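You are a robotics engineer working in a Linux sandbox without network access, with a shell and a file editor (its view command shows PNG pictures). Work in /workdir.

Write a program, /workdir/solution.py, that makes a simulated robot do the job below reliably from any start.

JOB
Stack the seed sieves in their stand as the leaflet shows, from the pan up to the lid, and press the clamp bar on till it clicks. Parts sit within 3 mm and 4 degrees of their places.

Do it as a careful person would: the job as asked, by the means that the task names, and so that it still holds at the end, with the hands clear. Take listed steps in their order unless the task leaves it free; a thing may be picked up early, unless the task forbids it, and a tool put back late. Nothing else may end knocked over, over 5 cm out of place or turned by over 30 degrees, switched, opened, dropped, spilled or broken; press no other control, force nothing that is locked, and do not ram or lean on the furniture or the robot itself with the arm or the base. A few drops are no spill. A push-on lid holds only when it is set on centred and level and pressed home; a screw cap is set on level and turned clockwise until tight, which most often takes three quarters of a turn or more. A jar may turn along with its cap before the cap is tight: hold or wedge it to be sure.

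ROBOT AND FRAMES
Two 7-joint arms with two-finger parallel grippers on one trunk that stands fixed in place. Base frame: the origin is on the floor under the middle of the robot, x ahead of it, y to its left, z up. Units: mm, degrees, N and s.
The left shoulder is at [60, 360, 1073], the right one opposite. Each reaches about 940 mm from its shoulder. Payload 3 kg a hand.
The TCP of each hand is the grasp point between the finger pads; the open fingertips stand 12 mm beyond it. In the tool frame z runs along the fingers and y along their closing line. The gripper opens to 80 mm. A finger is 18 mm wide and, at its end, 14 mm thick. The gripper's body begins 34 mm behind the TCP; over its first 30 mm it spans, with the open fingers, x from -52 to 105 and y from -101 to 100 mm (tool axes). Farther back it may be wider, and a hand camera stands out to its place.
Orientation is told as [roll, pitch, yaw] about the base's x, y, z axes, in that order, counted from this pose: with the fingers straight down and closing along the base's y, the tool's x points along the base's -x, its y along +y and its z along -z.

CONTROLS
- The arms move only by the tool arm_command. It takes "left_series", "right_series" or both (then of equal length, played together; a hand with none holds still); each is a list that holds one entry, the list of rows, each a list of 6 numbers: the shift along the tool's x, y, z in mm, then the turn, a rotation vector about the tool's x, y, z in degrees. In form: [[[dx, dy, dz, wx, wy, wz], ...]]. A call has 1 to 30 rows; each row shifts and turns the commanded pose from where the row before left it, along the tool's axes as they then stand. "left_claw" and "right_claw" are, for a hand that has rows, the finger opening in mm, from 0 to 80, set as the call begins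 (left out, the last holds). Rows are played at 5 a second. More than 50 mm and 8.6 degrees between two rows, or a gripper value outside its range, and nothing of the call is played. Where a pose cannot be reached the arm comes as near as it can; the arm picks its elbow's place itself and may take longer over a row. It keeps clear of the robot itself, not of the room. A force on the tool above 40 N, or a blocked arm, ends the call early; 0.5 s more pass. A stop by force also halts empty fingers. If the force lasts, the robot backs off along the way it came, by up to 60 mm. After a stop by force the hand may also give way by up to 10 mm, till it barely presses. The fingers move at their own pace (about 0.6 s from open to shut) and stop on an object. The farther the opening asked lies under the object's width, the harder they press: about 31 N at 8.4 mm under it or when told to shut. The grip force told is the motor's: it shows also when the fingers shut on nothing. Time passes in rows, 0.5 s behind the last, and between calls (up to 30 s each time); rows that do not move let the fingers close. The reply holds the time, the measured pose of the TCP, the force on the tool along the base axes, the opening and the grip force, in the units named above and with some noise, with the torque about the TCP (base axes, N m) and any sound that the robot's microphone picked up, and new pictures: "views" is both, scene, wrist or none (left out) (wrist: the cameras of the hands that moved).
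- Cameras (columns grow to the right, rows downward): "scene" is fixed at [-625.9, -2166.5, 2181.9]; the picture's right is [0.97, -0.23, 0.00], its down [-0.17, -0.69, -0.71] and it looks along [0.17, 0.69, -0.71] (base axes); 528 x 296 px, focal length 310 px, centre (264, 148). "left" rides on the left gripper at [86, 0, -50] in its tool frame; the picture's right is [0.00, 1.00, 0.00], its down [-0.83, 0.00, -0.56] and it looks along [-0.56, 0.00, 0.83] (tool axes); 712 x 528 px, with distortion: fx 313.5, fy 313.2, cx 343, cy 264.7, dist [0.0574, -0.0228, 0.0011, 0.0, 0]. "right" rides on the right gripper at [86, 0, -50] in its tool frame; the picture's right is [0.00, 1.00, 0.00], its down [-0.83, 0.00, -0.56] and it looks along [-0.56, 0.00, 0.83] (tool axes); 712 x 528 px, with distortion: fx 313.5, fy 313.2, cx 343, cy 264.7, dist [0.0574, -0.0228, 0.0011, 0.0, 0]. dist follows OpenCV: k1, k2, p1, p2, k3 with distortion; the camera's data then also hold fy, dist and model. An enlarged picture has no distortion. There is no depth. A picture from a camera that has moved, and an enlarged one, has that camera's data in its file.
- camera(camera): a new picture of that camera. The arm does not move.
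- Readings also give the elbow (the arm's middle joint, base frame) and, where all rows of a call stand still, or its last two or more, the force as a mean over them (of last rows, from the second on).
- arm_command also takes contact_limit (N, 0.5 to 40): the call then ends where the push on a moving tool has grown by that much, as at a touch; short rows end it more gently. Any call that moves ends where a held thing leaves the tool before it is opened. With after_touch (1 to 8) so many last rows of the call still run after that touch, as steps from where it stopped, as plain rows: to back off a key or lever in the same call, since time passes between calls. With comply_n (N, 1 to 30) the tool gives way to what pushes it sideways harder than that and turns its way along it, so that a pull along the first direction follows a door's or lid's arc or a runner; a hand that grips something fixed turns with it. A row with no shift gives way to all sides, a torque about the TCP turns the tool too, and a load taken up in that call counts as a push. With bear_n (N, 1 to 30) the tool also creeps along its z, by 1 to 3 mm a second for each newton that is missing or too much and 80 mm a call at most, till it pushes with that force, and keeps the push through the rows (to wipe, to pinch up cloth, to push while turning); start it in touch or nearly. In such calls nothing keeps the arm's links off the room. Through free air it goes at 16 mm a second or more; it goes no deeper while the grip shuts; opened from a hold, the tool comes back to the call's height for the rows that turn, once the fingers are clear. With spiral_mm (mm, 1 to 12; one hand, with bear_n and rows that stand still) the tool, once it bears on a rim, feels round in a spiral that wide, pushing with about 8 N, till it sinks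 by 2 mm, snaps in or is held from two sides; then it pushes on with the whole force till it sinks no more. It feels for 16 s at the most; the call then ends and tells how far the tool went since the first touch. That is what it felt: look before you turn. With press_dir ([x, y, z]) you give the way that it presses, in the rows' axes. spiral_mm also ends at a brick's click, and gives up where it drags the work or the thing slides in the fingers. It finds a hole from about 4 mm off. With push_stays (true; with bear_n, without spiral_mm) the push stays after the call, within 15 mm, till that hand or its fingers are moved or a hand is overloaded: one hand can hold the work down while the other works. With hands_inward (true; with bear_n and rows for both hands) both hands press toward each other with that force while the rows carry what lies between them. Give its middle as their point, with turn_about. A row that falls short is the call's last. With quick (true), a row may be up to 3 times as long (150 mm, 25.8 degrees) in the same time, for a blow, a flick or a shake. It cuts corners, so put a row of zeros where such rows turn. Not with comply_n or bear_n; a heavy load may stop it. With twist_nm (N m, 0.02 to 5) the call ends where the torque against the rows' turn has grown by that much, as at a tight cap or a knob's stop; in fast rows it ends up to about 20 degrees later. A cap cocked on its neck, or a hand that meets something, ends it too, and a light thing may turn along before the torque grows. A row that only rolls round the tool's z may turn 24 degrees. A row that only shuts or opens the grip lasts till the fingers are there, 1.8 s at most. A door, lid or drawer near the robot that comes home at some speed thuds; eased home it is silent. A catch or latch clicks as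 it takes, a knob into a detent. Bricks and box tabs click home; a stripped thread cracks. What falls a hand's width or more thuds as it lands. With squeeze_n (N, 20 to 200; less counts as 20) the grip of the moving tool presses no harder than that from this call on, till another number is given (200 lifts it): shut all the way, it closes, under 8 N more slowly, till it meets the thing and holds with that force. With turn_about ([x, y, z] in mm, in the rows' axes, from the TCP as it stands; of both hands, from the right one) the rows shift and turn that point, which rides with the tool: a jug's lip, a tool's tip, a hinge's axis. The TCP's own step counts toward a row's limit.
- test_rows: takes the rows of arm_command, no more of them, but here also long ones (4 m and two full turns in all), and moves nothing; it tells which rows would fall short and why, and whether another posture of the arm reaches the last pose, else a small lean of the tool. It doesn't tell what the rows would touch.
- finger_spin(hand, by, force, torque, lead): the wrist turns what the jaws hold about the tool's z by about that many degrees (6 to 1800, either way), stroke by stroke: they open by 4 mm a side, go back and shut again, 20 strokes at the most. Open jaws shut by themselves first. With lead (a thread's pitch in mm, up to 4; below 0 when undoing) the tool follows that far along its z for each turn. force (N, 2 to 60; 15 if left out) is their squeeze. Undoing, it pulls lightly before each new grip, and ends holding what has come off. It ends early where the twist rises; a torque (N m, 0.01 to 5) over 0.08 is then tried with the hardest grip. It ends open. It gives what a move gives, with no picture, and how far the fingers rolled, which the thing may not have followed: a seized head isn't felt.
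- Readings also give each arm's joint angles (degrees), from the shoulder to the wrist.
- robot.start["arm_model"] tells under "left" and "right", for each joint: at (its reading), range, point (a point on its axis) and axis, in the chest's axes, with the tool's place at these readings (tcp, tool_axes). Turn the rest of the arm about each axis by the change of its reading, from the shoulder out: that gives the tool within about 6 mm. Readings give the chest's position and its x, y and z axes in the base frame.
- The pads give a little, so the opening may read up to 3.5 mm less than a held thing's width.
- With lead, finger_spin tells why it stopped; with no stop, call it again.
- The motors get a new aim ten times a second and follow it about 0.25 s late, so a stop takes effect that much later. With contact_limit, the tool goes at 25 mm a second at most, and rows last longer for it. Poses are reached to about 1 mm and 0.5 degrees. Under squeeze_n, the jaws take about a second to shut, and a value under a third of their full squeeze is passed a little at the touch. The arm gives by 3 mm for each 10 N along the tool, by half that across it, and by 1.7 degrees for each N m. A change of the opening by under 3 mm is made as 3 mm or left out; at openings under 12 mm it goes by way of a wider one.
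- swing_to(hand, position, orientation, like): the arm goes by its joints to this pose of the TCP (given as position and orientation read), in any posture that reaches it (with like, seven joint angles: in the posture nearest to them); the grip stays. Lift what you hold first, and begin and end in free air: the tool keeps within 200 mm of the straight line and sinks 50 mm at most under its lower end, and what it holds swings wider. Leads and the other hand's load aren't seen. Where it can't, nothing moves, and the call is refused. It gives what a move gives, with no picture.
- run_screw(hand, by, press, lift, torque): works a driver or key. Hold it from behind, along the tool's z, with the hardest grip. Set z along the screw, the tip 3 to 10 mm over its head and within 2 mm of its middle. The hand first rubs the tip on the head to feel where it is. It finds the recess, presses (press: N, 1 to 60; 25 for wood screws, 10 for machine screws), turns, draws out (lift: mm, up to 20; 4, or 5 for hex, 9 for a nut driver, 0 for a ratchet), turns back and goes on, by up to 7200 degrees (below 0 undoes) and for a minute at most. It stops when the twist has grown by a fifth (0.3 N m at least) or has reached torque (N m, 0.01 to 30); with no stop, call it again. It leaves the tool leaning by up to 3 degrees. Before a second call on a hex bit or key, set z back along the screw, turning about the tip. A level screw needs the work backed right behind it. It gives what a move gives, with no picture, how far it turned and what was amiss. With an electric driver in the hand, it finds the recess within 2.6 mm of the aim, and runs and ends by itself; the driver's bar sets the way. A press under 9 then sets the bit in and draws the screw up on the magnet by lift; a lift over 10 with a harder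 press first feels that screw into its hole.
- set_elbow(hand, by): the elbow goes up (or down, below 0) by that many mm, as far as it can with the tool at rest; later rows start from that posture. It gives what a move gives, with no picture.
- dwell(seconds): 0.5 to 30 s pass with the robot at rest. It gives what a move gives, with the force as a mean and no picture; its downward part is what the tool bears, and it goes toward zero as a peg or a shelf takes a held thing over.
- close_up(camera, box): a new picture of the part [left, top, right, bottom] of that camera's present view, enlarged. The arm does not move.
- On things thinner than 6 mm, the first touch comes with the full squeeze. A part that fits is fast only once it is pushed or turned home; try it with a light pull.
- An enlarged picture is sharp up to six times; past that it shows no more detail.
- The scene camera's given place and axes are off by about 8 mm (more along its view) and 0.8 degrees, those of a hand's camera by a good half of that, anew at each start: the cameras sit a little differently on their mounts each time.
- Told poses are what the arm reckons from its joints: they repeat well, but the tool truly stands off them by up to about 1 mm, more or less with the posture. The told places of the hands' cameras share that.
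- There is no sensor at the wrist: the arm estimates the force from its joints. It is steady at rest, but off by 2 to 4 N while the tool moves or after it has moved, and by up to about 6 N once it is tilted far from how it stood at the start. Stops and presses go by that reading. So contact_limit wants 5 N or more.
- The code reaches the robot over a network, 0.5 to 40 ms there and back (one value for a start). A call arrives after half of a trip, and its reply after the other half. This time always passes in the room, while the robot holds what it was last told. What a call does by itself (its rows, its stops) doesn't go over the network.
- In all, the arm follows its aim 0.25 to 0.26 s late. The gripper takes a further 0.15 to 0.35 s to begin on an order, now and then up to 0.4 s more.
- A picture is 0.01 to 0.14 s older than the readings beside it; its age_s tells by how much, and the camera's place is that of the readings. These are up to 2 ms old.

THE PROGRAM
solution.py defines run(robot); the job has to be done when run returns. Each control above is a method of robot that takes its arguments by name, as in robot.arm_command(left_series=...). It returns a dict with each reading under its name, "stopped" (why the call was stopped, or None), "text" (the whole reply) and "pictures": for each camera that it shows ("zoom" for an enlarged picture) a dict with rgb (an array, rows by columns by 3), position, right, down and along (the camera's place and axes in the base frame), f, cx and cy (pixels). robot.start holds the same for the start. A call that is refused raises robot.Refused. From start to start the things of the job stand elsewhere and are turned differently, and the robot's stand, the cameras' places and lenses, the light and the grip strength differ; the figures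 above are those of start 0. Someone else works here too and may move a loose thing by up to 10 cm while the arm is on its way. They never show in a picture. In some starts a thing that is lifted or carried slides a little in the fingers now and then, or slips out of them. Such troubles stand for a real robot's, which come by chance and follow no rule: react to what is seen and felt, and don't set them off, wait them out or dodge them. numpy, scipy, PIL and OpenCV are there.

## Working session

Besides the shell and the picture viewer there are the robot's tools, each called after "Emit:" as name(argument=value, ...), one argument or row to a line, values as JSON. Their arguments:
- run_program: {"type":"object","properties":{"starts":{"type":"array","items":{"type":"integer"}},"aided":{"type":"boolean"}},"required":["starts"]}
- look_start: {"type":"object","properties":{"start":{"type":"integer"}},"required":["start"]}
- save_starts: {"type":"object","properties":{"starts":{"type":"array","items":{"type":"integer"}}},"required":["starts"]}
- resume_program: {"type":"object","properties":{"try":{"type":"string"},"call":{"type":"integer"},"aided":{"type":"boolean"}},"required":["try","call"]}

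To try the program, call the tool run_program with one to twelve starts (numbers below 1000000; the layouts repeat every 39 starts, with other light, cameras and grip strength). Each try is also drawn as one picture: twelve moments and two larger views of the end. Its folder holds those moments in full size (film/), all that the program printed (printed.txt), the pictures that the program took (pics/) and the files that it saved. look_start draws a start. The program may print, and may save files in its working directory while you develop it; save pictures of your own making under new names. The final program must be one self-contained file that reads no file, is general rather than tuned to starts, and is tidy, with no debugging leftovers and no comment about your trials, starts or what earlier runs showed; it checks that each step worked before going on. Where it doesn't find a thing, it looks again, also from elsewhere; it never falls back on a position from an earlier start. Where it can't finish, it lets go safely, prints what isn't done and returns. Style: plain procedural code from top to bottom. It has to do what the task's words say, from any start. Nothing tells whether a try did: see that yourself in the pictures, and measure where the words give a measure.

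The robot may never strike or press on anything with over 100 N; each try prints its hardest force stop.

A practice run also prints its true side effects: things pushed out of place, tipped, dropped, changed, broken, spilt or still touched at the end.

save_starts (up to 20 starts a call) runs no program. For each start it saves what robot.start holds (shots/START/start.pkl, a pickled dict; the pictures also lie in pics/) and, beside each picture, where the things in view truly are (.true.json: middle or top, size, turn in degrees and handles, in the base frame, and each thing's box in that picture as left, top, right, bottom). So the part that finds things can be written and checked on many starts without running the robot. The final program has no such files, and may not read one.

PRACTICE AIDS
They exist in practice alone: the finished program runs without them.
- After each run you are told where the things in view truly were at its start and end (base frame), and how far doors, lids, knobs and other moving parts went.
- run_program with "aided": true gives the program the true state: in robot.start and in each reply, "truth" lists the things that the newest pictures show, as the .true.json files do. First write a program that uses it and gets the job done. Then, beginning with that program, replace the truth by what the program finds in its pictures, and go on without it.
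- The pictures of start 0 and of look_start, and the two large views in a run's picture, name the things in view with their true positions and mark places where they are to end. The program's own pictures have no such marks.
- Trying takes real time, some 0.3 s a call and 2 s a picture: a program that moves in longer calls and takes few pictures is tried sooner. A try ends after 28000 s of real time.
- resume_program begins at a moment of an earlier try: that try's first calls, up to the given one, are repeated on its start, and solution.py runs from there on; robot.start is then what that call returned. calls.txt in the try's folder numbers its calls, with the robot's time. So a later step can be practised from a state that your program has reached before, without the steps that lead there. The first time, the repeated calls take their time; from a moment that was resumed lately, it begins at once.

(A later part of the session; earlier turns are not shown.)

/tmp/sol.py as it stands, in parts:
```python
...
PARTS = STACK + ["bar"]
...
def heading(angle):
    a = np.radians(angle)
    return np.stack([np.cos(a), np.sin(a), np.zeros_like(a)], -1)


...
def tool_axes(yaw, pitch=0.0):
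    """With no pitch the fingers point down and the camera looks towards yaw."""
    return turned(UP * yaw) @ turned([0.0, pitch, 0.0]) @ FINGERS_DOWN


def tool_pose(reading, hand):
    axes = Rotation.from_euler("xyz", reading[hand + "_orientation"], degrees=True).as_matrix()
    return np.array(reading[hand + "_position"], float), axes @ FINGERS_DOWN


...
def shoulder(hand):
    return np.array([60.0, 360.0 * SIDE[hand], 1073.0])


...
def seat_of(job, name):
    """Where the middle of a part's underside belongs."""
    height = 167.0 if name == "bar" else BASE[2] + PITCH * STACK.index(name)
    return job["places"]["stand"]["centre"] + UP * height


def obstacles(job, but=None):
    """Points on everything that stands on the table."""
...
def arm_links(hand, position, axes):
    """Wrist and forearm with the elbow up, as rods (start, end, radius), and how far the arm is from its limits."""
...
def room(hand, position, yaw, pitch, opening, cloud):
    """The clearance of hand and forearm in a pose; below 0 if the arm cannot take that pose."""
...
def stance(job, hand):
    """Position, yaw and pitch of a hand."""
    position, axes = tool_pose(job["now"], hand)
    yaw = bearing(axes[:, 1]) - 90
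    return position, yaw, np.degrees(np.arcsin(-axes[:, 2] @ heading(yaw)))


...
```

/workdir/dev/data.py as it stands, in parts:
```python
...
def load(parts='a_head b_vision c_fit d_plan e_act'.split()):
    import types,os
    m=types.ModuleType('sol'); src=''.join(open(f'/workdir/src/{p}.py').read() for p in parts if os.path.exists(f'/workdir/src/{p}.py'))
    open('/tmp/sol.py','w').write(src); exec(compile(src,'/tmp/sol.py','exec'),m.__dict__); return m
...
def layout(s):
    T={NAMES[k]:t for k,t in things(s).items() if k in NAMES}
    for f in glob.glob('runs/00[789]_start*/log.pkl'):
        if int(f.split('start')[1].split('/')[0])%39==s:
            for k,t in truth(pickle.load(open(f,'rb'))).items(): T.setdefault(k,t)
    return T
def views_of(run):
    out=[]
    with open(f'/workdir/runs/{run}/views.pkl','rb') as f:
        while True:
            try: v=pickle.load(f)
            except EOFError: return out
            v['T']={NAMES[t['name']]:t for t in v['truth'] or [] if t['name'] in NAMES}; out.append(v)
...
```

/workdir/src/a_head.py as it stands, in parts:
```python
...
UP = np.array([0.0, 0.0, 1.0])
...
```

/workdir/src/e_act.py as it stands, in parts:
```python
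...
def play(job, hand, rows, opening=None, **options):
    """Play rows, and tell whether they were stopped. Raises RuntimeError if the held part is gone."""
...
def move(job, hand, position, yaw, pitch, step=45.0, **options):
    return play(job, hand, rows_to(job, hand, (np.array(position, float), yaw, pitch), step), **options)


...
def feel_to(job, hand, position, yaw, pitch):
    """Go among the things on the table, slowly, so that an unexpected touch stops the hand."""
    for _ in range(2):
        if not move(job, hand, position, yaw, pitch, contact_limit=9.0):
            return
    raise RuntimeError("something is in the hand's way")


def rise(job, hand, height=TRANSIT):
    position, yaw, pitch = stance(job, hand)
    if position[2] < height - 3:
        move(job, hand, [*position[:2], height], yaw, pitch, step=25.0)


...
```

View /workdir/view/m1.png

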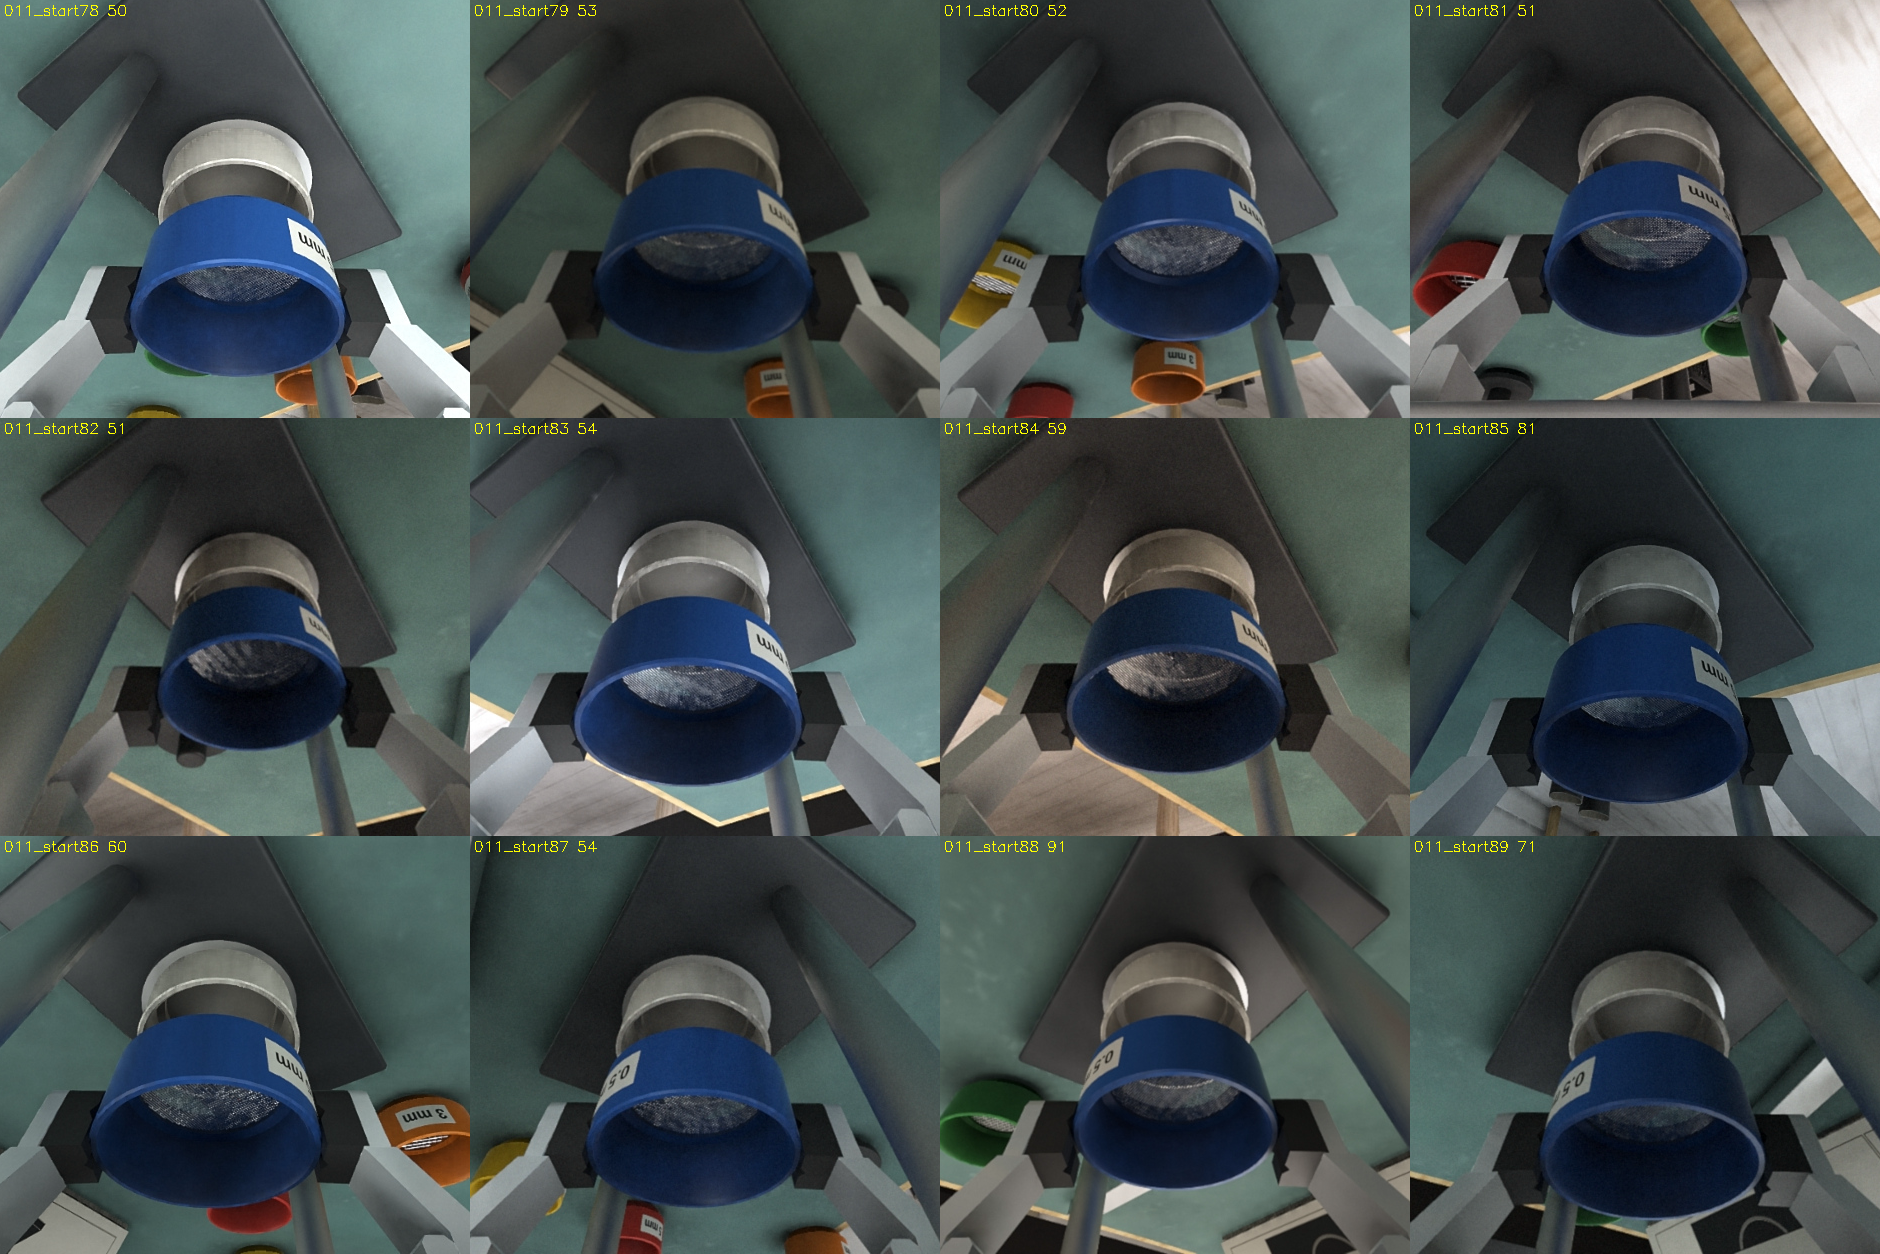

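View /workdir/view/m2.png

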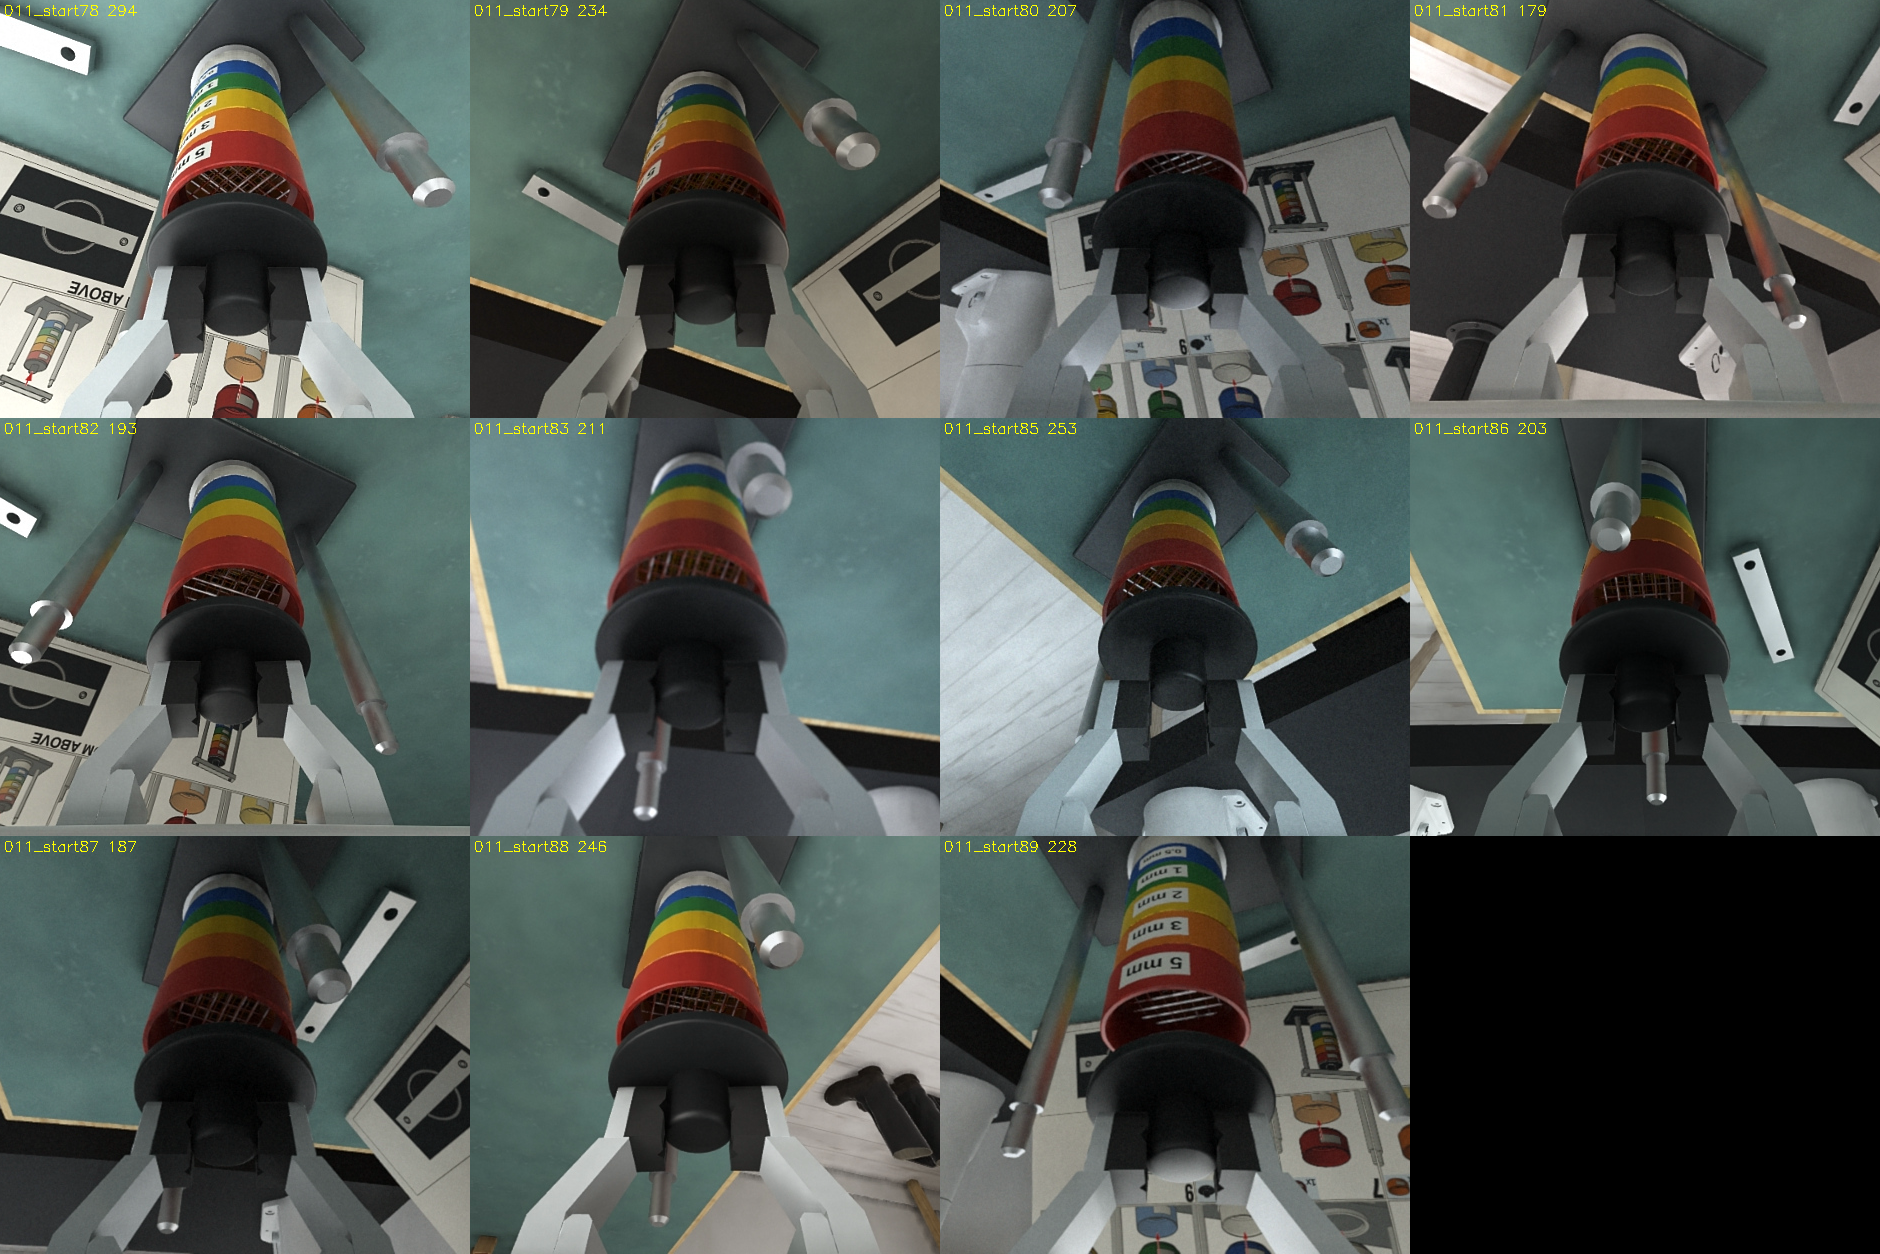

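```bash
cd /workdir && cat > dev/t_slide.py <<'EOF'
import sys,os; sys.path.insert(0,'/workdir/dev')
from data import *
S=load(); np.set_printoptions(precision=1,suppress=True,linewidth=200)
for run in sorted(os.listdir('runs')):
    if not os.path.exists(f'runs/{run}/views.pkl') or not run.startswith(tuple(sys.argv[1:])): continue
    out=[];last=None
    for v in views_of(run):
        if 'take' in v['by']:
            n=S.PARTS[len(v['seated'])]; t=v['T'].get(n); p,A=S.tool_pose(v['reading'],v['hand'])
            if t: last=(np.array(t['centre'])-p)@A
        if v['held'] and last is not None:
            n=v['held']['name']; t=v['T'].get(n); p,A=S.tool_pose(v['reading'],v['hand'])
            if not t: continue
            c=(np.array(t['centre'])-p)@A; d=c-last; pitch=S.stance({'now':v['reading']},v['hand'])[2]
            if np.hypot(d[0],d[2])>1.6 or t['tilt']>2: out.append(f"{n}#{v['n']} d{d} tilt {t['tilt']} p{pitch:.0f}")
    print(run,' | '.join(out))
EOF
python3 dev/t_slide.py 01; grep -h "held thing\|thud" runs/011*/log.txt | cut -c1-250; python3 -c "
import sys; sys.path.insert(0,'dev')
from data import *
print(views_of('011_start78')[8]['truth'][:3])"
```

```text
010_start15 
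011_start78 yellow#140 d[ 0.4 -1.2  7.9] tilt 1 p0
011_start79 blue#51 d[-0.1 -1.4  1.9] tilt 0 p-0 | blue#53 d[ 0.  -0.7  2.2] tilt 1 p0 | lid#230 d[ 0.7  0.7 -0.2] tilt 9 p10 | lid#234 d[ 0.4  0.1 -0.5] tilt 7 p7
011_start80 blue#50 d[0.5 0.2 7.9] tilt 0 p-0 | blue#52 d[0.1 1.  8.6] tilt 0 p0 | lid#200 d[0.4 0.1 0.3] tilt 15 p-15 | lid#204 d[0.5 0.8 0.2] tilt 17 p-18 | lid#207 d[ 0.5  0.7 -0. ] tilt 15 p-15 | bar#296 d[-0.3  1.8  1.6] tilt 0 p-0 | bar#298 d[-0.4  0.9  1.8] tilt 0 p0
011_start81 yellow#116 d[-1.6  0.4  1.1] tilt 0 p0 | orange#134 d[0.2 2.  4.6] tilt 0 p0 | orange#136 d[-0.7  1.4  6.3] tilt 0 p1 | red#156 d[0.8 2.  2.7] tilt 0 p-0 | red#158 d[0.8 1.5 2.6] tilt 1 p-1
011_start82 blue#49 d[ 0.  -0.2  6.2] tilt 0 p0 | blue#51 d[0.1 0.9 5.6] tilt 1 p0
011_start83 blue#52 d[ 0.1 -0.9 -1.6] tilt 0 p0 | yellow#120 d[-0.   0.4  7.8] tilt 0 p-0 | yellow#122 d[-0.8  1.1  7.3] tilt 0 p-0
011_start84 blue#54 d[-1.4 -0.2 -1. ] tilt 0 p0 | blue#56 d[-1.9  0.6 -0.6] tilt 1 p1 | blue#59 d[-1.8  0.1 -0.7] tilt 0 p1 | green#127 d[ 1.7  1.4 -0. ] tilt 0 p-0 | green#427 d[-0.1 -1.5  4.2] tilt 1 p-2
011_start85 orange#155 d[0.7 0.1 4.7] tilt 0 p0 | orange#157 d[0.1 0.1 4.1] tilt 2 p-2 | lid#251 d[ 0.   0.6 10. ] tilt 0 p-0 | lid#253 d[0.1 0.9 9.5] tilt 5 p5
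011_start86 green#80 d[ 1.9 -1.  -1.1] tilt 0 p-0 | yellow#100 d[ 0.3 -0.8 -2.5] tilt 0 p20 | yellow#120 d[1.4 0.9 1. ] tilt 1 p1
011_start87 yellow#127 d[-0.4  0.   1. ] tilt 3 p-3
011_start88 blue#71 d[0.  0.1 2.9] tilt 2 p30 | blue#89 d[-0.5 -0.6  5.3] tilt 0 p0 | blue#91 d[-0.1 -0.8  5.6] tilt 1 p-0 | green#130 d[-0.4 -1.5  7.8] tilt 0 p-1 | green#135 d[-0.2 -1.   7.5] tilt 1 p-2 | orange#199 d[ 0.3 -0.7  4.8] tilt 0 p-0 | orange#201 d[ 0.3 -1.1  4.7] tilt 1 p-1
011_start89 yellow#115 d[2.  1.2 0. ] tilt 0 p30 | lid#228 d[-0.3  0.6  0.2] tilt 14 p-14
 386.1       #180 r 9  -> [632.9 8.2 985.8] [0.1 0.1 118.1] F [-1.0 1.6 -0.4] w 39.40 stopped in row 9 (right hand): the held thing left the tool; the commanded pose is now the thud elbow (269 -277 1310)
 180.6       #91 l 9  -> [852.0 18.1 983.9] [0.1 34.8 -174.5] F [-1.7 -1.4 0.8] w 0.80 stopped in row 9 (left hand): the held thing left the tool; the commanded pose is now the  thud elbow (346 259 1194)
 948.7       #429 l 9  -> [311.1 -2.1 985.9] [-0.1 0.0 -9.4] F [0.1 0.0 -1.2] w 26.60 stopped in row 9 (left hand): the held thing left the tool; the commanded pose is now the  thud elbow (116 376 1394)
 418.7       #197 l 9  -> [752.9 114.3 984.6] [0.0 -0.1 -135.7] F [0.3 -0.4 -0.7] w 0.00 stopped in row 9 (left hand): the held thing left the tool; the commanded pose is now the  thud elbow (298 246 1266)
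  91.0       #44 r 9  -> [825.9 -25.3 985.3] [-0.1 24.8 -174.1] F [0.1 1.4 -0.3] w 47.50 stopped in row 9 (right hand): the held thing left the tool; the commanded pose is now the thud elbow (325 -244 1224)
 375.4       #192 r 7  -> [454.0 -35.1 985.3] [0.0 0.0 140.2] F [2.5 -0.3 -0.7] w 0.00 stopped in row 5 (right hand): the held thing left the tool; the commanded pose is now the thud elbow (124 -307 1389)
[{'name': 'sieve stand', 'centre': [797.0, -87.0, 832.0], 'size': [160.0, 96.0, 183.0], 'yaw': -12.0, 'tilt': 0, 'foot_top_z': [740.0, 923.0]}, {'name': 'seed pan', 'centre': [797.0, -87.0, 975.0], 'size': [59.0, 59.0, 27.0], 'yaw': -7.0, 'tilt': 0, 'foot_top_z': [961.0, 989.0]}, {'name': 'blue sieve', 'centre': [614.0, 112.0, 753.0], 'size': [59.0, 59.0, 27.0], 'yaw': -47.0, 'tilt': 0, 'foot_top_z': [740.0, 767.0]}]
```

```bash
cd /workdir && cat > /tmp/t.py <<'EOF'
import sys,time; sys.path.insert(0,'/workdir/dev')
from data import *
S=load(); np.set_printoptions(precision=0,suppress=True,linewidth=200)
def mk(s,upto):
    T=layout(s)
    P={k:dict(centre=np.array(t['centre'][:2]+[740.]),yaw=t['yaw'] if k in('bar','stand','leaflet') else None) for k,t in T.items()}
    job=dict(places=P,front=90,hand='right')
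    for n in S.PARTS[:S.PARTS.index(upto)]: P[n]=dict(centre=S.seat_of(job,n),yaw=None)
    return job
for s,n in ((38,'orange'),(34,'yellow'),(38,'lid')):
    job=mk(s,n); c=job['places'][n]['centre']; cloud=S.obstacles(job,n); print(s,n,c,job['places']['stand'],[np.hypot(*(c-S.shoulder(h))[:2]) for h in S.SIDE])
    for h in S.SIDE:
        for short in (8,14,20):
            R=[]
            for pitch in range(20,71,5):
                best=(-999,)
                for yaw in np.arange(0,360,4.):
                    p=c+S.UP*27.5+S.heading(yaw)*short; A=S.tool_axes(yaw,pitch); rods,_=S.arm_links(h,p,A); span=np.linalg.norm(rods[0][1]-S.shoulder(h))
                    best=max(best,(round(S.room(h,p,yaw,pitch,72,cloud)),yaw,round(719.2-span),round(719.2-np.linalg.norm(rods[0][1]+S.UP*217-S.shoulder(h)))))
                R.append(f'p{pitch}:{best}')
            print(h,short,*R)
EOF
python3 /tmp/t.py | sed 's/np.float64//g'; grep -n "bar" -A1 runs/011_start80/log.txt | grep -n "!!\|PLAN" | cut -c1-200
```

```text
38 orange [871. -32. 740.] {'centre': array([749., -90., 740.]), 'yaw': -100.0} [(900.7691158115936), (874.8171237464434)]
left 8 p20:(-133, (156.0), -33, -24) p25:(-123, (160.0), -23, -9) p30:(-114, (160.0), -14, 4) p35:(-107, (160.0), -7, 16) p40:(-102, (156.0), -2, 27) p45:(-102, (168.0), -2, 29) p50:(-102, (172.0), -2, 28) p55:(-103, (176.0), -3, 26) p60:(-104, (180.0), -4, 23) p65:(-104, (180.0), -4, 23) p70:(-104, (180.0), -4, 24)
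left 14 p20:(-128, (160.0), -28, -18) p25:(-117, (160.0), -17, -4) p30:(-108, (160.0), -8, 10) p35:(-101, (156.0), -1, 23) p40:(0, (140.0), 0, 26) p45:(-100, (168.0), 0, 27) p50:(-102, (184.0), -2, 23) p55:(-101, (184.0), -1, 25) p60:(-102, (184.0), -2, 22) p65:(-103, (188.0), -3, 25) p70:(-102, (184.0), -2, 25)
left 20 p20:(-122, (160.0), -22, -13) p25:(-111, (160.0), -11, 2) p30:(-102, (156.0), -2, 17) p35:(0, (156.0), 4, 28) p40:(-10, (172.0), 3, 27) p45:(0, (172.0), 1, 24) p50:(-101, (188.0), -1, 23) p55:(-102, (188.0), -2, 21) p60:(-102, (188.0), -2, 21) p65:(-102, (192.0), -2, 25) p70:(-101, (188.0), -1, 25)
right 8 p20:(-108, (208.0), -8, 1) p25:(-6, (204.0), 3, 17) p30:(-3, (204.0), 11, 30) p35:(-11, (216.0), 14, 36) p40:(-16, (164.0), 3, 20) p45:(-5, (160.0), 1, 18) p50:(0, (164.0), 5, 23) p55:(0, (172.0), 4, 20) p60:(0, (176.0), 1, 15) p65:(0, (176.0), 7, 24) p70:(0, (180.0), 10, 30)
right 14 p20:(-102, (208.0), -2, 7) p25:(-5, (204.0), 8, 23) p30:(0, (204.0), 17, 36) p35:(-20, (164.0), 3, 18) p40:(-7, (160.0), 3, 18) p45:(0, (160.0), 5, 21) p50:(0, (172.0), 9, 25) p55:(0, (176.0), 3, 16) p60:(0, (176.0), 7, 21) p65:(0, (180.0), 9, 24) p70:(0, (180.0), 15, 35)
right 20 p20:(-2, (200.0), 4, 14) p25:(-3, (204.0), 14, 29) p30:(0, (204.0), 23, 42) p35:(-11, (160.0), 3, 16) p40:(0, (156.0), 1, 16) p45:(0, (168.0), 14, 30) p50:(0, (172.0), 13, 28) p55:(0, (176.0), 8, 20) p60:(0, (176.0), 11, 26) p65:(0, (180.0), 14, 30) p70:(0, (184.0), 19, 37)
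34 yellow [898. -63. 740.] {'centre': array([572., -69., 740.]), 'yaw': -93.0} [(938.7081548596454), (889.0742376202338)]
left 8 p20:(-171, (160.0), -71, -62) p25:(-160, (160.0), -60, -47) p30:(-151, (160.0), -51, -34) p35:(-144, (160.0), -44, -22) p40:(-139, (160.0), -39, -12) p45:(-136, (156.0), -36, -3) p50:(-136, (160.0), -36, 0) p55:(-139, (172.0), -39, -10) p60:(-140, (180.0), -40, -14) p65:(-140, (180.0), -40, -13) p70:(-140, (180.0), -40, -13)
left 14 p20:(-165, (160.0), -65, -56) p25:(-154, (156.0), -54, -41) p30:(-145, (156.0), -45, -27) p35:(-138, (156.0), -38, -16) p40:(-133, (156.0), -33, -5) p45:(-130, (156.0), -30, 3) p50:(-130, (156.0), -30, 9) p55:(-134, (176.0), -34, -6) p60:(-135, (180.0), -35, -9) p65:(-135, (180.0), -35, -8) p70:(-135, (180.0), -35, -7)
left 20 p20:(-159, (160.0), -59, -50) p25:(-148, (156.0), -48, -35) p30:(-139, (156.0), -39, -21) p35:(-132, (156.0), -32, -10) p40:(-127, (156.0), -27, 1) p45:(-125, (160.0), -25, 7) p50:(-124, (156.0), -24, 14) p55:(-128, (172.0), -28, 1) p60:(-130, (180.0), -30, -3) p65:(-130, (180.0), -30, -3) p70:(-130, (180.0), -30, -2)
right 8 p20:(-122, (204.0), -22, -13) p25:(-111, (200.0), -11, 3) p30:(-103, (208.0), -3, 15) p35:(6, (212.0), 2, 25) p40:(-31, (180.0), 3, 26) p45:(-15, (180.0), 1, 23) p50:(-101, (172.0), -1, 19) p55:(-101, (164.0), -1, 21) p60:(-102, (168.0), -2, 19) p65:(-101, (168.0), -1, 20) p70:(-100, (172.0), 0, 22)
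right 14 p20:(-116, (204.0), -16, -7) p25:(-105, (200.0), -5, 9) p30:(7, (204.0), 3, 22) p35:(6, (212.0), 7, 30) p40:(-27, (180.0), 7, 30) p45:(-19, (176.0), 4, 24) p50:(-14, (172.0), 0, 18) p55:(-100, (168.0), 0, 18) p60:(-34, (164.0), 0, 20) p65:(-3, (172.0), 0, 19) p70:(4, (180.0), 1, 18)
right 20 p20:(-110, (204.0), -10, -1) p25:(4, (204.0), 0, 14) p30:(10, (208.0), 8, 27) p35:(4, (212.0), 13, 35) p40:(-27, (176.0), 9, 30) p45:(-15, (176.0), 7, 25) p50:(-11, (172.0), 2, 19) p55:(-3, (172.0), 0, 15) p60:(-1, (172.0), 1, 16) p65:(5, (176.0), 1, 17) p70:(6, (180.0), 7, 25)
38 lid [ 896. -234.  740.] {'centre': array([749., -90., 740.]), 'yaw': -100.0} [(1025.5398578309864), (845.4418962885622)]
left 8 p20:(-256, (148.0), -156, -148) p25:(-245, (148.0), -145, -134) p30:(-236, (152.0), -136, -121) p35:(-228, (148.0), -128, -108) p40:(-223, (152.0), -123, -99) p45:(-219, (144.0), -119, -90) p50:(-218, (148.0), -118, -84) p55:(-219, (144.0), -119, -80) p60:(-223, (168.0), -123, -97) p65:(-223, (172.0), -123, -98) p70:(-223, (172.0), -123, -97)
left 14 p20:(-250, (148.0), -150, -142) p25:(-239, (148.0), -139, -128) p30:(-230, (148.0), -130, -114) p35:(-222, (144.0), -122, -102) p40:(-217, (148.0), -117, -92) p45:(-214, (152.0), -114, -86) p50:(-213, (152.0), -113, -81) p55:(-214, (144.0), -114, -74) p60:(-217, (124.0), -117, -91) p65:(-218, (172.0), -118, -93) p70:(-218, (172.0), -118, -92)
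left 20 p20:(-244, (144.0), -144, -136) p25:(-233, (148.0), -133, -122) p30:(-224, (148.0), -124, -108) p35:(-217, (152.0), -117, -97) p40:(-211, (148.0), -111, -86) p45:(-208, (148.0), -108, -78) p50:(-207, (148.0), -107, -72) p55:(-208, (144.0), -108, -68) p60:(-212, (168.0), -112, -86) p65:(-213, (172.0), -113, -88) p70:(-213, (172.0), -113, -87)
right 8 p20:(-14, (200.0), 19, 29) p25:(-7, (172.0), 28, 41) p30:(9, (164.0), 30, 45) p35:(5, (164.0), 33, 49) p40:(-11, (160.0), 30, 44) p45:(5, (172.0), 1, 7) p50:(-28, (160.0), 23, 34) p55:(-30, (160.0), 24, 36) p60:(-16, (164.0), 25, 38) p65:(-1, (168.0), 30, 44) p70:(7, (200.0), 32, 48)
right 14 p20:(-11, (200.0), 25, 35) p25:(-2, (176.0), 35, 49) p30:(11, (160.0), 32, 45) p35:(4, (164.0), 37, 52) p40:(5, (184.0), 1, 11) p45:(5, (172.0), 3, 7) p50:(4, (172.0), 1, 4) p55:(-17, (164.0), 24, 33) p60:(-14, (164.0), 30, 42) p65:(0, (172.0), 33, 46) p70:(7, (200.0), 38, 54)
right 20 p20:(-9, (200.0), 31, 41) p25:(4, (176.0), 40, 54) p30:(9, (160.0), 36, 49) p35:(-7, (160.0), 38, 52) p40:(6, (180.0), 3, 10) p45:(4, (172.0), 5, 9) p50:(-30, (160.0), 30, 40) p55:(-15, (164.0), 28, 38) p60:(-11, (164.0), 35, 47) p65:(0, (172.0), 38, 51) p70:(8, (196.0), 42, 57)
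7:482: 411.7 PLAN bar {merit=10.16 hand=left take=-91.57 pitch=0.00 opening=0.00 start=[252.2 -111.5 756.0] end=[355.1 -114.3 756.0] spot=[444.1 -116.8 740.0]} 0.51
13:489: 421.8 PLAN bar {merit=10.16 hand=left take=-91.71 pitch=0.00 opening=0.00 start=[251.8 -109.7 756.0] end=[354.7 -112.8 756.0] spot=[443.7 -115.4 740.0]} 0.48
19:520: 457.2 PLAN bar {merit=29.14 hand=left take=-91.49 pitch=0.00 opening=50.00 start=[441.6 -143.1 756.0] end=[442.4 -112.2 756.0] spot=[442.9 -92.2 740.0]} 0.09
25:554: 496.1 PLAN bar {merit=28.68 hand=left take=-91.49 pitch=0.00 opening=50.00 start=[441.6 -143.7 756.0] end=[442.5 -112.7 756.0] spot=[443.0 -92.7 740.0]} 0.07
31:564: 518.8 PLAN bar {merit=29.13 hand=left take=-91.40 pitch=0.00 opening=50.00 start=[441.6 -142.3 756.0] end=[442.3 -111.3 756.0] spot=[442.8 -91.3 740.0]} 0.08
37:597: 555.0 PLAN bar {merit=16.10 hand=right pitch=0.00 take=178.81 put=90.45 spot=None} 0.01
43:606: 571.9 PLAN bar {merit=16.09 hand=right pitch=0.00 take=178.69 put=90.45 spot=None} 0.01
76:691: 653.5 PLAN bar {merit=16.10 hand=left pitch=0.00 take=-0.98 put=269.88 spot=None} 0.01
82:701: 675.9 PLAN bar {merit=16.08 hand=left pitch=0.00 take=-0.95 put=269.88 spot=None} 0.01
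```

```bash
cd /workdir && awk '/PLAN bar/{f=1} f' runs/011_start80/log.txt | cut -c1-215 | sed -n 12,75p
```

```text
 430.7       #220 l 1 {contact_limit=9.00} -> [350.7 -112.4 755.6] [0.1 -0.1 -91.6] F [-0.9 -2.2 0.8] w 0.00   elbow (217 169 1286)
 431.4       #221 l 10  -> [350.0 -111.4 985.0] [0.1 -0.2 -91.6] F [0.6 -0.7 -2.5] w 0.00   elbow (132 265 1377)
 434.0       #222 l 3  -> [350.4 -112.3 1045.1] [-0.2 0.0 -91.6] F [0.1 -1.5 -1.8] w 0.00   elbow (115 280 1385)
 435.1       #223 l 11 {left_claw=80.00} -> [420.5 99.3 1129.5] [0.1 21.8 -10.1] F [-0.2 -1.9 1.6] w 80.10   elbow (94 334 1397)
 437.8       #224 picture left
 437.8       #225 l 12 {left_claw=80.00} -> [600.4 170.3 1099.6] [0.0 11.9 -100.1] F [-0.1 -3.8 1.7] w 80.10   elbow (160 319 1381)
 440.9       #226 picture left
 440.9       #227 l 11 {left_claw=80.00} -> [740.3 80.2 1089.1] [-0.2 21.8 170.0] F [-2.1 -0.8 -0.2] w 80.10   elbow (245 296 1334)
 443.8       #228 picture left
 443.8       #229 l 18  -> [329.7 400.0 1148.3] [0.0 -0.3 -89.8] F [-1.6 -1.9 0.6] w 80.10   elbow (-147 348 1325)
 448.0       #230 r 13 {right_claw=80.00} -> [419.8 -100.0 1130.6] [-0.5 22.1 9.8] F [-0.5 1.1 -0.3] w 79.70   elbow (48 -240 1376)
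 451.3       #231 picture right
 451.3       #232 r 12 {right_claw=80.00} -> [600.5 -169.3 1099.9] [-0.1 11.4 100.1] F [-0.2 2.0 0.6] w 79.70   elbow (195 -389 1369)
 454.2       #233 picture right
 454.2       #234 r 11 {right_claw=80.00} -> [740.1 -80.2 1089.8] [0.3 22.1 -170.1] F [-1.8 1.9 1.2] w 79.70   elbow (312 -411 1274)
 457.2       #235 picture right
 457.2 survey 5.37 {left=[-1.8 2.0 -6.4 0.2 -0.0 0.1] right=[-1.8 1.2 1.0 -0.0 0.1 0.2]}
 457.2     bar {centre=[442.3 -116.2 740.0] yaw=-1.49} err[-0.7 -0.2 0.0] true yaw -2.0 tilt 0
 457.2     stand {centre=[581.1 -49.0 740.0] yaw=90.41} err[0.1 0.0 0.0] true yaw -90.0 tilt 0
 457.2     leaflet {centre=[495.0 -303.0 740.0] yaw=177.00} err[-1.0 -1.0 0.0] true yaw 176.0 tilt 0
 457.2     pan {centre=[581.1 -49.0 754.0] yaw=None} err[0.1 0.0 0.0] true yaw 73.0 tilt 0
 457.2     blue {centre=[581.1 -49.0 775.0] yaw=None} err[-0.9 1.0 0.0] true yaw -89.0 tilt 0
 457.2     green {centre=[581.1 -49.0 796.0] yaw=None} err[-0.9 1.0 0.0] true yaw -91.0 tilt 0
 457.2     yellow {centre=[581.1 -49.0 817.0] yaw=None} err[-1.9 0.0 0.0] true yaw -89.0 tilt 0
 457.2     orange {centre=[581.1 -49.0 838.0] yaw=None} err[-1.9 0.0 0.0] true yaw -89.0 tilt 0
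 457.2     red {centre=[581.1 -49.0 859.0] yaw=None} err[-1.9 0.0 0.0] true yaw -89.0 tilt 0
 457.2     lid {centre=[581.1 -49.0 880.0] yaw=None} err[-2.9 -3.0 9.0] true yaw -40.0 tilt 19
 457.2 PLAN bar {merit=29.14 hand=left take=-91.49 pitch=0.00 opening=50.00 start=[441.6 -143.1 756.0] end=[442.4 -112.2 756.0] spot=[442.9 -92.2 740.0]} 0.09
 457.2       #236 r 18  -> [583.3 -200.0 1112.6] [-0.2 14.2 158.4] F [-0.1 1.7 -0.1] w 79.70 stopped in row 9 (right hand): the arm was blocked (forearm on something outside); the com  elbow (163 -476 1361)
 465.2       #237 l 17 {left_claw=50.00} -> [431.2 -96.8 1036.2] [-0.1 -0.2 -94.8] F [-2.2 -2.1 -0.3] w 50.00   elbow (165 278 1371)
 469.1       #238 l 7  -> [431.7 -98.1 1035.3] [-0.1 -0.3 -94.8] F [0.3 -0.3 -0.2] w 50.00   elbow (167 277 1370)
 469.8       #239 l 7  -> [431.7 -98.1 1035.3] [-0.1 -0.3 -94.8] F [0.4 -0.3 -0.3] w 50.00   elbow (167 277 1370)
 470.5       #240 l 7  -> [431.7 -98.1 1035.3] [-0.1 -0.3 -94.8] F [0.4 -0.3 -0.2] w 50.00   elbow (167 277 1370)
 471.2       #241 l 7  -> [431.7 -98.1 1035.3] [-0.1 -0.3 -94.8] F [0.3 -0.3 -0.2] w 50.00   elbow (167 277 1370)
 471.9 !! fit_part the hand did not get there
 471.9       #242 r 11  -> [566.4 -205.4 1115.5] [0.4 13.9 156.2] F [1.4 1.5 1.5] w 79.70 stopped in row 2 (right hand): the arm was blocked (forearm on something outside); the com  elbow (152 -485 1360)
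 472.8       #243 l 1  -> [430.4 -99.3 1044.3] [-0.1 -0.3 -94.8] F [0.2 -1.7 -2.1] w 50.00   elbow (165 277 1371)
 474.3       #244 l 12 {left_claw=80.00} -> [419.8 100.1 1129.8] [0.0 21.9 -10.2] F [0.2 -1.6 1.2] w 80.10   elbow (89 323 1396)
 477.2       #245 picture left
 477.2       #246 l 12 {left_claw=80.00} -> [600.5 169.9 1100.4] [0.0 12.0 -100.1] F [0.0 -1.0 -0.8] w 80.10   elbow (164 325 1381)
 480.3       #247 picture left
 480.3       #248 l 11 {left_claw=80.00} -> [740.7 80.1 1089.3] [-0.2 21.8 169.7] F [-1.3 -1.1 -2.6] w 80.10   elbow (260 324 1329)
 483.2       #249 picture left
 483.2       #250 l 18  -> [327.8 397.9 1148.8] [0.2 -0.1 -89.8] F [0.2 -2.6 -0.3] w 80.10   elbow (-133 265 1319)
 488.1       #251 r 19 {right_claw=80.00} -> [566.8 -205.4 1115.6] [0.3 13.8 156.2] F [-0.2 2.0 1.4] w 79.70 stopped in row 1 (right hand): the arm was blocked (forearm on something outside); the com  elbow (145 -47
 489.6       #252 picture right
 489.6       #253 r 7 {right_claw=80.00} -> [600.0 -170.9 1101.0] [0.0 12.0 100.0] F [-0.6 1.1 1.3] w 79.70   elbow (133 -248 1371)
 492.4       #254 picture right
 492.4       #255 r 12 {right_claw=80.00} -> [739.7 -79.3 1089.6] [0.0 21.9 -170.0] F [-0.5 0.7 0.3] w 79.70   elbow (214 -217 1324)
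 496.1       #256 picture right
 496.1 survey 4.98 {left=[-1.7 2.0 -6.4 0.2 -0.1 0.1] right=[-1.8 1.3 1.0 -0.0 0.1 0.2]}
 496.1     bar {centre=[442.4 -116.7 740.0] yaw=-1.49} err[-0.6 -0.7 0.0] true yaw -2.0 tilt 0
 496.1     stand {centre=[580.2 -48.5 740.0] yaw=89.84} err[-0.8 0.5 0.0] true yaw -90.0 tilt 0
 496.1     leaflet {centre=[495.0 -303.0 740.0] yaw=177.00} err[-1.0 -1.0 0.0] true yaw 176.0 tilt 0
 496.1     pan {centre=[580.2 -48.5 754.0] yaw=None} err[-0.8 0.5 0.0] true yaw 73.0 tilt 0
 496.1     blue {centre=[580.2 -48.5 775.0] yaw=None} err[-1.8 1.5 0.0] true yaw -89.0 tilt 0
 496.1     green {centre=[580.2 -48.5 796.0] yaw=None} err[-1.8 1.5 0.0] true yaw -91.0 tilt 0
 496.1     yellow {centre=[580.2 -48.5 817.0] yaw=None} err[-2.8 0.5 0.0] true yaw -89.0 tilt 0
 496.1     orange {centre=[580.2 -48.5 838.0] yaw=None} err[-2.8 0.5 0.0] true yaw -89.0 tilt 0
 496.1     red {centre=[580.2 -48.5 859.0] yaw=None} err[-2.8 0.5 0.0] true yaw -89.0 tilt 0
 496.1     lid {centre=[580.2 -48.5 880.0] yaw=None} err[-3.8 -2.5 9.0] true yaw -40.0 tilt 19
 496.1 PLAN bar {merit=28.68 hand=left take=-91.49 pitch=0.00 opening=50.00 start=[441.6 -143.7 756.0] end=[442.5 -112.7 756.0] spot=[443.0 -92.7 740.0]} 0.07
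 496.1       #257 r 18  -> [507.9 -259.7 1122.5] [-0.3 10.0 141.0] F [-1.0 1.1 0.3] w 79.70 stopped in row 12 (right hand): the arm was blocked (forearm on something outside); the co  elbow (68 -477 1378)
 503.6       #258 l 17 {left_claw=50.00} -> [440.8 -142.1 1025.7] [0.0 -0.3 -91.3] F [-0.4 -3.1 2.0] w 50.00   elbow (246 284 1331)
```

```bash
cd /workdir && cat src/a_head.py src/b_vision.py src/c_fit.py src/d_plan.py src/e_act.py > solution.py && cat >> solution.py <<'EOF'

def run(robot):
    f=open('log.txt','w')
    job={"robot":robot,"now":robot.start,"held":None,"hand":"left"}
    hand='left'
    def bar():
        for cam in (hand,'scene'):
            for t in robot.camera(camera=cam)['truth']:
                if t['name']=='clamp bar': return np.array(t['centre'],float),t['yaw'],t['tilt']
    move(job,'right',(540,-370,1300),90,0)
    for along,d,dist,hyaw,pitch,force in [(45,0,60,0,0,6),(45,0,-60,45,0,6),(0,90,30,90,0,6),(45,90,-30,0,0,6),(-45,30,60,60,20,6),(45,180,60,-60,20,4),(45,0,40,30,-20,10),(-45,45,-50,0,0,10)]:
        c,y,t=bar(); y=(y+90)%180-90
        p=c+heading(y)*along; p[2]=752+12*np.cos(np.radians(pitch))+9*abs(np.sin(np.radians(pitch))); p+=heading(y+hyaw)*(12*np.sin(np.radians(pitch))-9*np.sign(pitch)*np.cos(np.radians(pitch)))
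        move(job,hand,[*p[:2],985],y+hyaw,pitch,opening=0)
        move(job,hand,p+UP*15,y+hyaw,pitch,step=25); feel_to(job,hand,p+UP*1,y+hyaw,pitch)
        pos,axes=tool_pose(job['now'],hand); pd=(-UP@axes).tolist()
        n=int(abs(dist)/5); rows=[[0.]*6]*4+[[*(heading(y+d)*dist/n@axes),0,0,0]]*n
        play(job,hand,rows,bear_n=force,press_dir=pd)
        r=job['now']; print(along,d,dist,hyaw,pitch,force,'hand moved',np.round(tool_pose(r,hand)[0]-pos,1),r['stopped'],r[hand+'_ft_force'],r['clock'],file=f)
        rise(job,hand,900)
        c2,y2,t2=bar(); print('   bar from',c,y,'moved',c2-c,'wanted',np.round(heading(y+d)*dist),'turn',(y2-y+90)%180-90,'tilt',t2,file=f,flush=True)
        rise(job,hand)
EOF
grep -A11 "^30 L\|^20 L\|^12 L\|^31 L\|^29 L" dev/layouts.txt | grep "L \|bar\|stand"
```

```text
12 L [531.5, 170.3, 1077.9] R [501.3, -225.4, 1023.1] chest [0.0, 0.2, 1072.8]
     sieve stand [557.0, -100.0, 832.0] [160.0, 96.0, 183.0] -174.0 0 [740.0, 923.0]
     clamp bar [404.0, -133.0, 746.0] [148.0, 22.0, 12.0] -90.0 0 [740.0, 752.0]
13 L [509.0, 160.4, 1051.5] R [469.6, -304.6, 1102.0] chest [0.0, 0.0, 1073.2]
20 L [554.6, 264.2, 1069.9] R [552.8, -261.6, 1075.8] chest [-0.2, -0.1, 1073.1]
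     sieve stand [527.0, -60.0, 832.0] [160.0, 96.0, 183.0] 179.0 0 [740.0, 923.0]
     clamp bar [401.0, 43.0, 746.0] [148.0, 22.0, 12.0] 172.0 0 [740.0, 752.0]
21 L [644.5, 186.0, 1047.6] R [490.7, -209.9, 1055.3] chest [0.1, 0.1, 1073.1]
29 L [487.4, 219.7, 1063.4] R [583.2, -362.3, 1034.1] chest [-0.0, -0.0, 1073.1]
     sieve stand [506.0, -38.0, 832.0] [160.0, 96.0, 183.0] 83.0 0 [740.0, 923.0]
     clamp bar [271.0, -119.0, 746.0] [148.0, 22.0, 12.0] -88.0 0 [740.0, 752.0]
30 L [658.8, 172.3, 1050.9] R [466.0, -251.4, 1009.8] chest [-0.0, 0.0, 1073.1]
     sieve stand [561.0, -97.0, 832.0] [160.0, 96.0, 183.0] -179.0 0 [740.0, 923.0]
     clamp bar [385.0, -209.0, 746.0] [148.0, 22.0, 12.0] -7.0 0 [740.0, 752.0]
31 L [517.2, 215.2, 1036.1] R [579.8, -238.1, 1030.3] chest [-0.1, -0.1, 1073.0]
     sieve stand [477.0, 1.0, 832.0] [160.0, 96.0, 183.0] -161.0 0 [740.0, 923.0]
     clamp bar [294.0, 103.0, 746.0] [148.0, 22.0, 12.0] -110.0 0 [740.0, 752.0]
32 L [627.5, 293.8, 1061.0] R [561.7, -298.2, 1022.8] chest [-0.1, -0.0, 1073.0]
     sieve stand [520.0, 22.0, 832.0] [160.0, 96.0, 183.0] 87.0 0 [740.0, 923.0]
```

Emit:
run_program(
  starts=[31],
  aided=true,
)

```text
start 31: the program ran to its end; ended at 108 s after 66 calls; force stops 4, the hardest at 40 N; side effects: none; picture: runs/013_start31/film.png
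truly, at the start (base frame, mm): sieve stand middle [477.0, 1.0, 832.0], turned -161.0 degrees; seed pan middle [412.0, 148.0, 753.0], turned 161.0 degrees; blue sieve middle [687.0, 74.0, 753.0], turned -124.0 degrees; yellow sieve middle [872.0, -92.0, 753.0], turned 114.0 degrees; orange sieve middle [510.0, -125.0, 753.0], turned -73.0 degrees; red sieve middle [826.0, 154.0, 753.0], turned -168.0 degrees; sieve lid middle [704.0, -57.0, 753.0], turned -83.0 degrees; clamp bar middle [294.0, 103.0, 746.0], turned -110.0 degrees; leaflet middle [610.0, -294.0, 873.0], turned -177.0 degrees
truly, at the end (base frame, mm): sieve stand middle [477.0, 1.0, 832.0], turned -161.0 degrees; seed pan middle [412.0, 148.0, 753.0], turned 161.0 degrees; blue sieve middle [687.0, 74.0, 753.0], turned -124.0 degrees; green sieve middle [319.0, -146.0, 753.0], turned 59.0 degrees; yellow sieve middle [872.0, -92.0, 753.0], turned 114.0 degrees; orange sieve middle [510.0, -125.0, 753.0], turned -73.0 degrees; red sieve middle [826.0, 154.0, 753.0], turned -168.0 degrees; sieve lid middle [704.0, -57.0, 753.0], turned -83.0 degrees; clamp bar middle [265.0, 160.0, 746.0], turned -110.0 degrees
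```

```bash
cd /workdir && cat runs/013_start31/log.txt
```

```text
45 0 60 0 0 6 hand moved [ 4.3 11.5 -1.1] stopped in row 8 (left hand): the force on the tool passed its limit at 40 N (the readings are from after the stop); the commanded pose is now the measured one [-0.2, 1.0, 0.3] 11.5
   bar from [294. 103. 746.] 70.0 moved [3. 7. 0.] wanted [21. 56.  0.] turn 0.0 tilt 0
45 0 -60 45 0 6 hand moved [-0.9 -1.3 -1.4] stopped in row 6 (left hand): the force on the tool passed its limit at 40 N (the readings are from after the stop); the commanded pose is now the measured one [0.7, 1.0, 1.4] 28.8
   bar from [297. 110. 746.] 70.0 moved [ 0. -1.  0.] wanted [-21. -56.  -0.] turn 0.0 tilt 0
0 90 30 90 0 6 hand moved [-27.9  10.   -0.9] None [2.8, 0.0, 3.1] 40.3
   bar from [297. 109. 746.] 70.0 moved [-25.   9.   0.] wanted [-28.  10.   0.] turn 1.0 tilt 0
45 90 -30 0 0 6 hand moved [ 1.9  0.  -0.6] stopped in row 6 (left hand): the force on the tool passed its limit at 40 N (the readings are from after the stop); the commanded pose is now the measured one [-0.1, 0.3, 1.3] 57.8
   bar from [272. 118. 746.] 71.0 moved [0. 0. 0.] wanted [ 28. -10.  -0.] turn 0.0 tilt 0
-45 30 60 60 20 6 hand moved [-12.7  58.9  -0.9] None [-0.2, -1.1, 8.6] 77.1
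   bar from [272. 118. 746.] 71.0 moved [-7. 43.  0.] wanted [-11.  59.   0.] turn -1.0 tilt 0
45 180 60 -60 20 4 hand moved [-1.3 -3.1  0.2] stopped in row 7 (left hand): the force on the tool passed its limit at 40 N (the readings are from after the stop); the commanded pose is now the measured one [0.9, 1.5, 0.1] 91.3
   bar from [265. 161. 746.] 70.0 moved [ 0. -1.  0.] wanted [-21. -56.   0.] turn 0.0 tilt 0
45 0 40 30 -20 10 hand moved [  8.   19.3 -18.4] None [-0.8, 0.1, 0.8] 100.7
   bar from [265. 160. 746.] 70.0 moved [0. 0. 0.] wanted [14. 38.  0.] turn 0.0 tilt 0
-45 45 -50 0 0 10 hand moved [ 0.7 -0.8 -6. ] None [-0.2, 1.1, 0.6] 105.9
   bar from [265. 160. 746.] 70.0 moved [0. 0. 0.] wanted [ 21. -45.  -0.] turn 0.0 tilt 0
```

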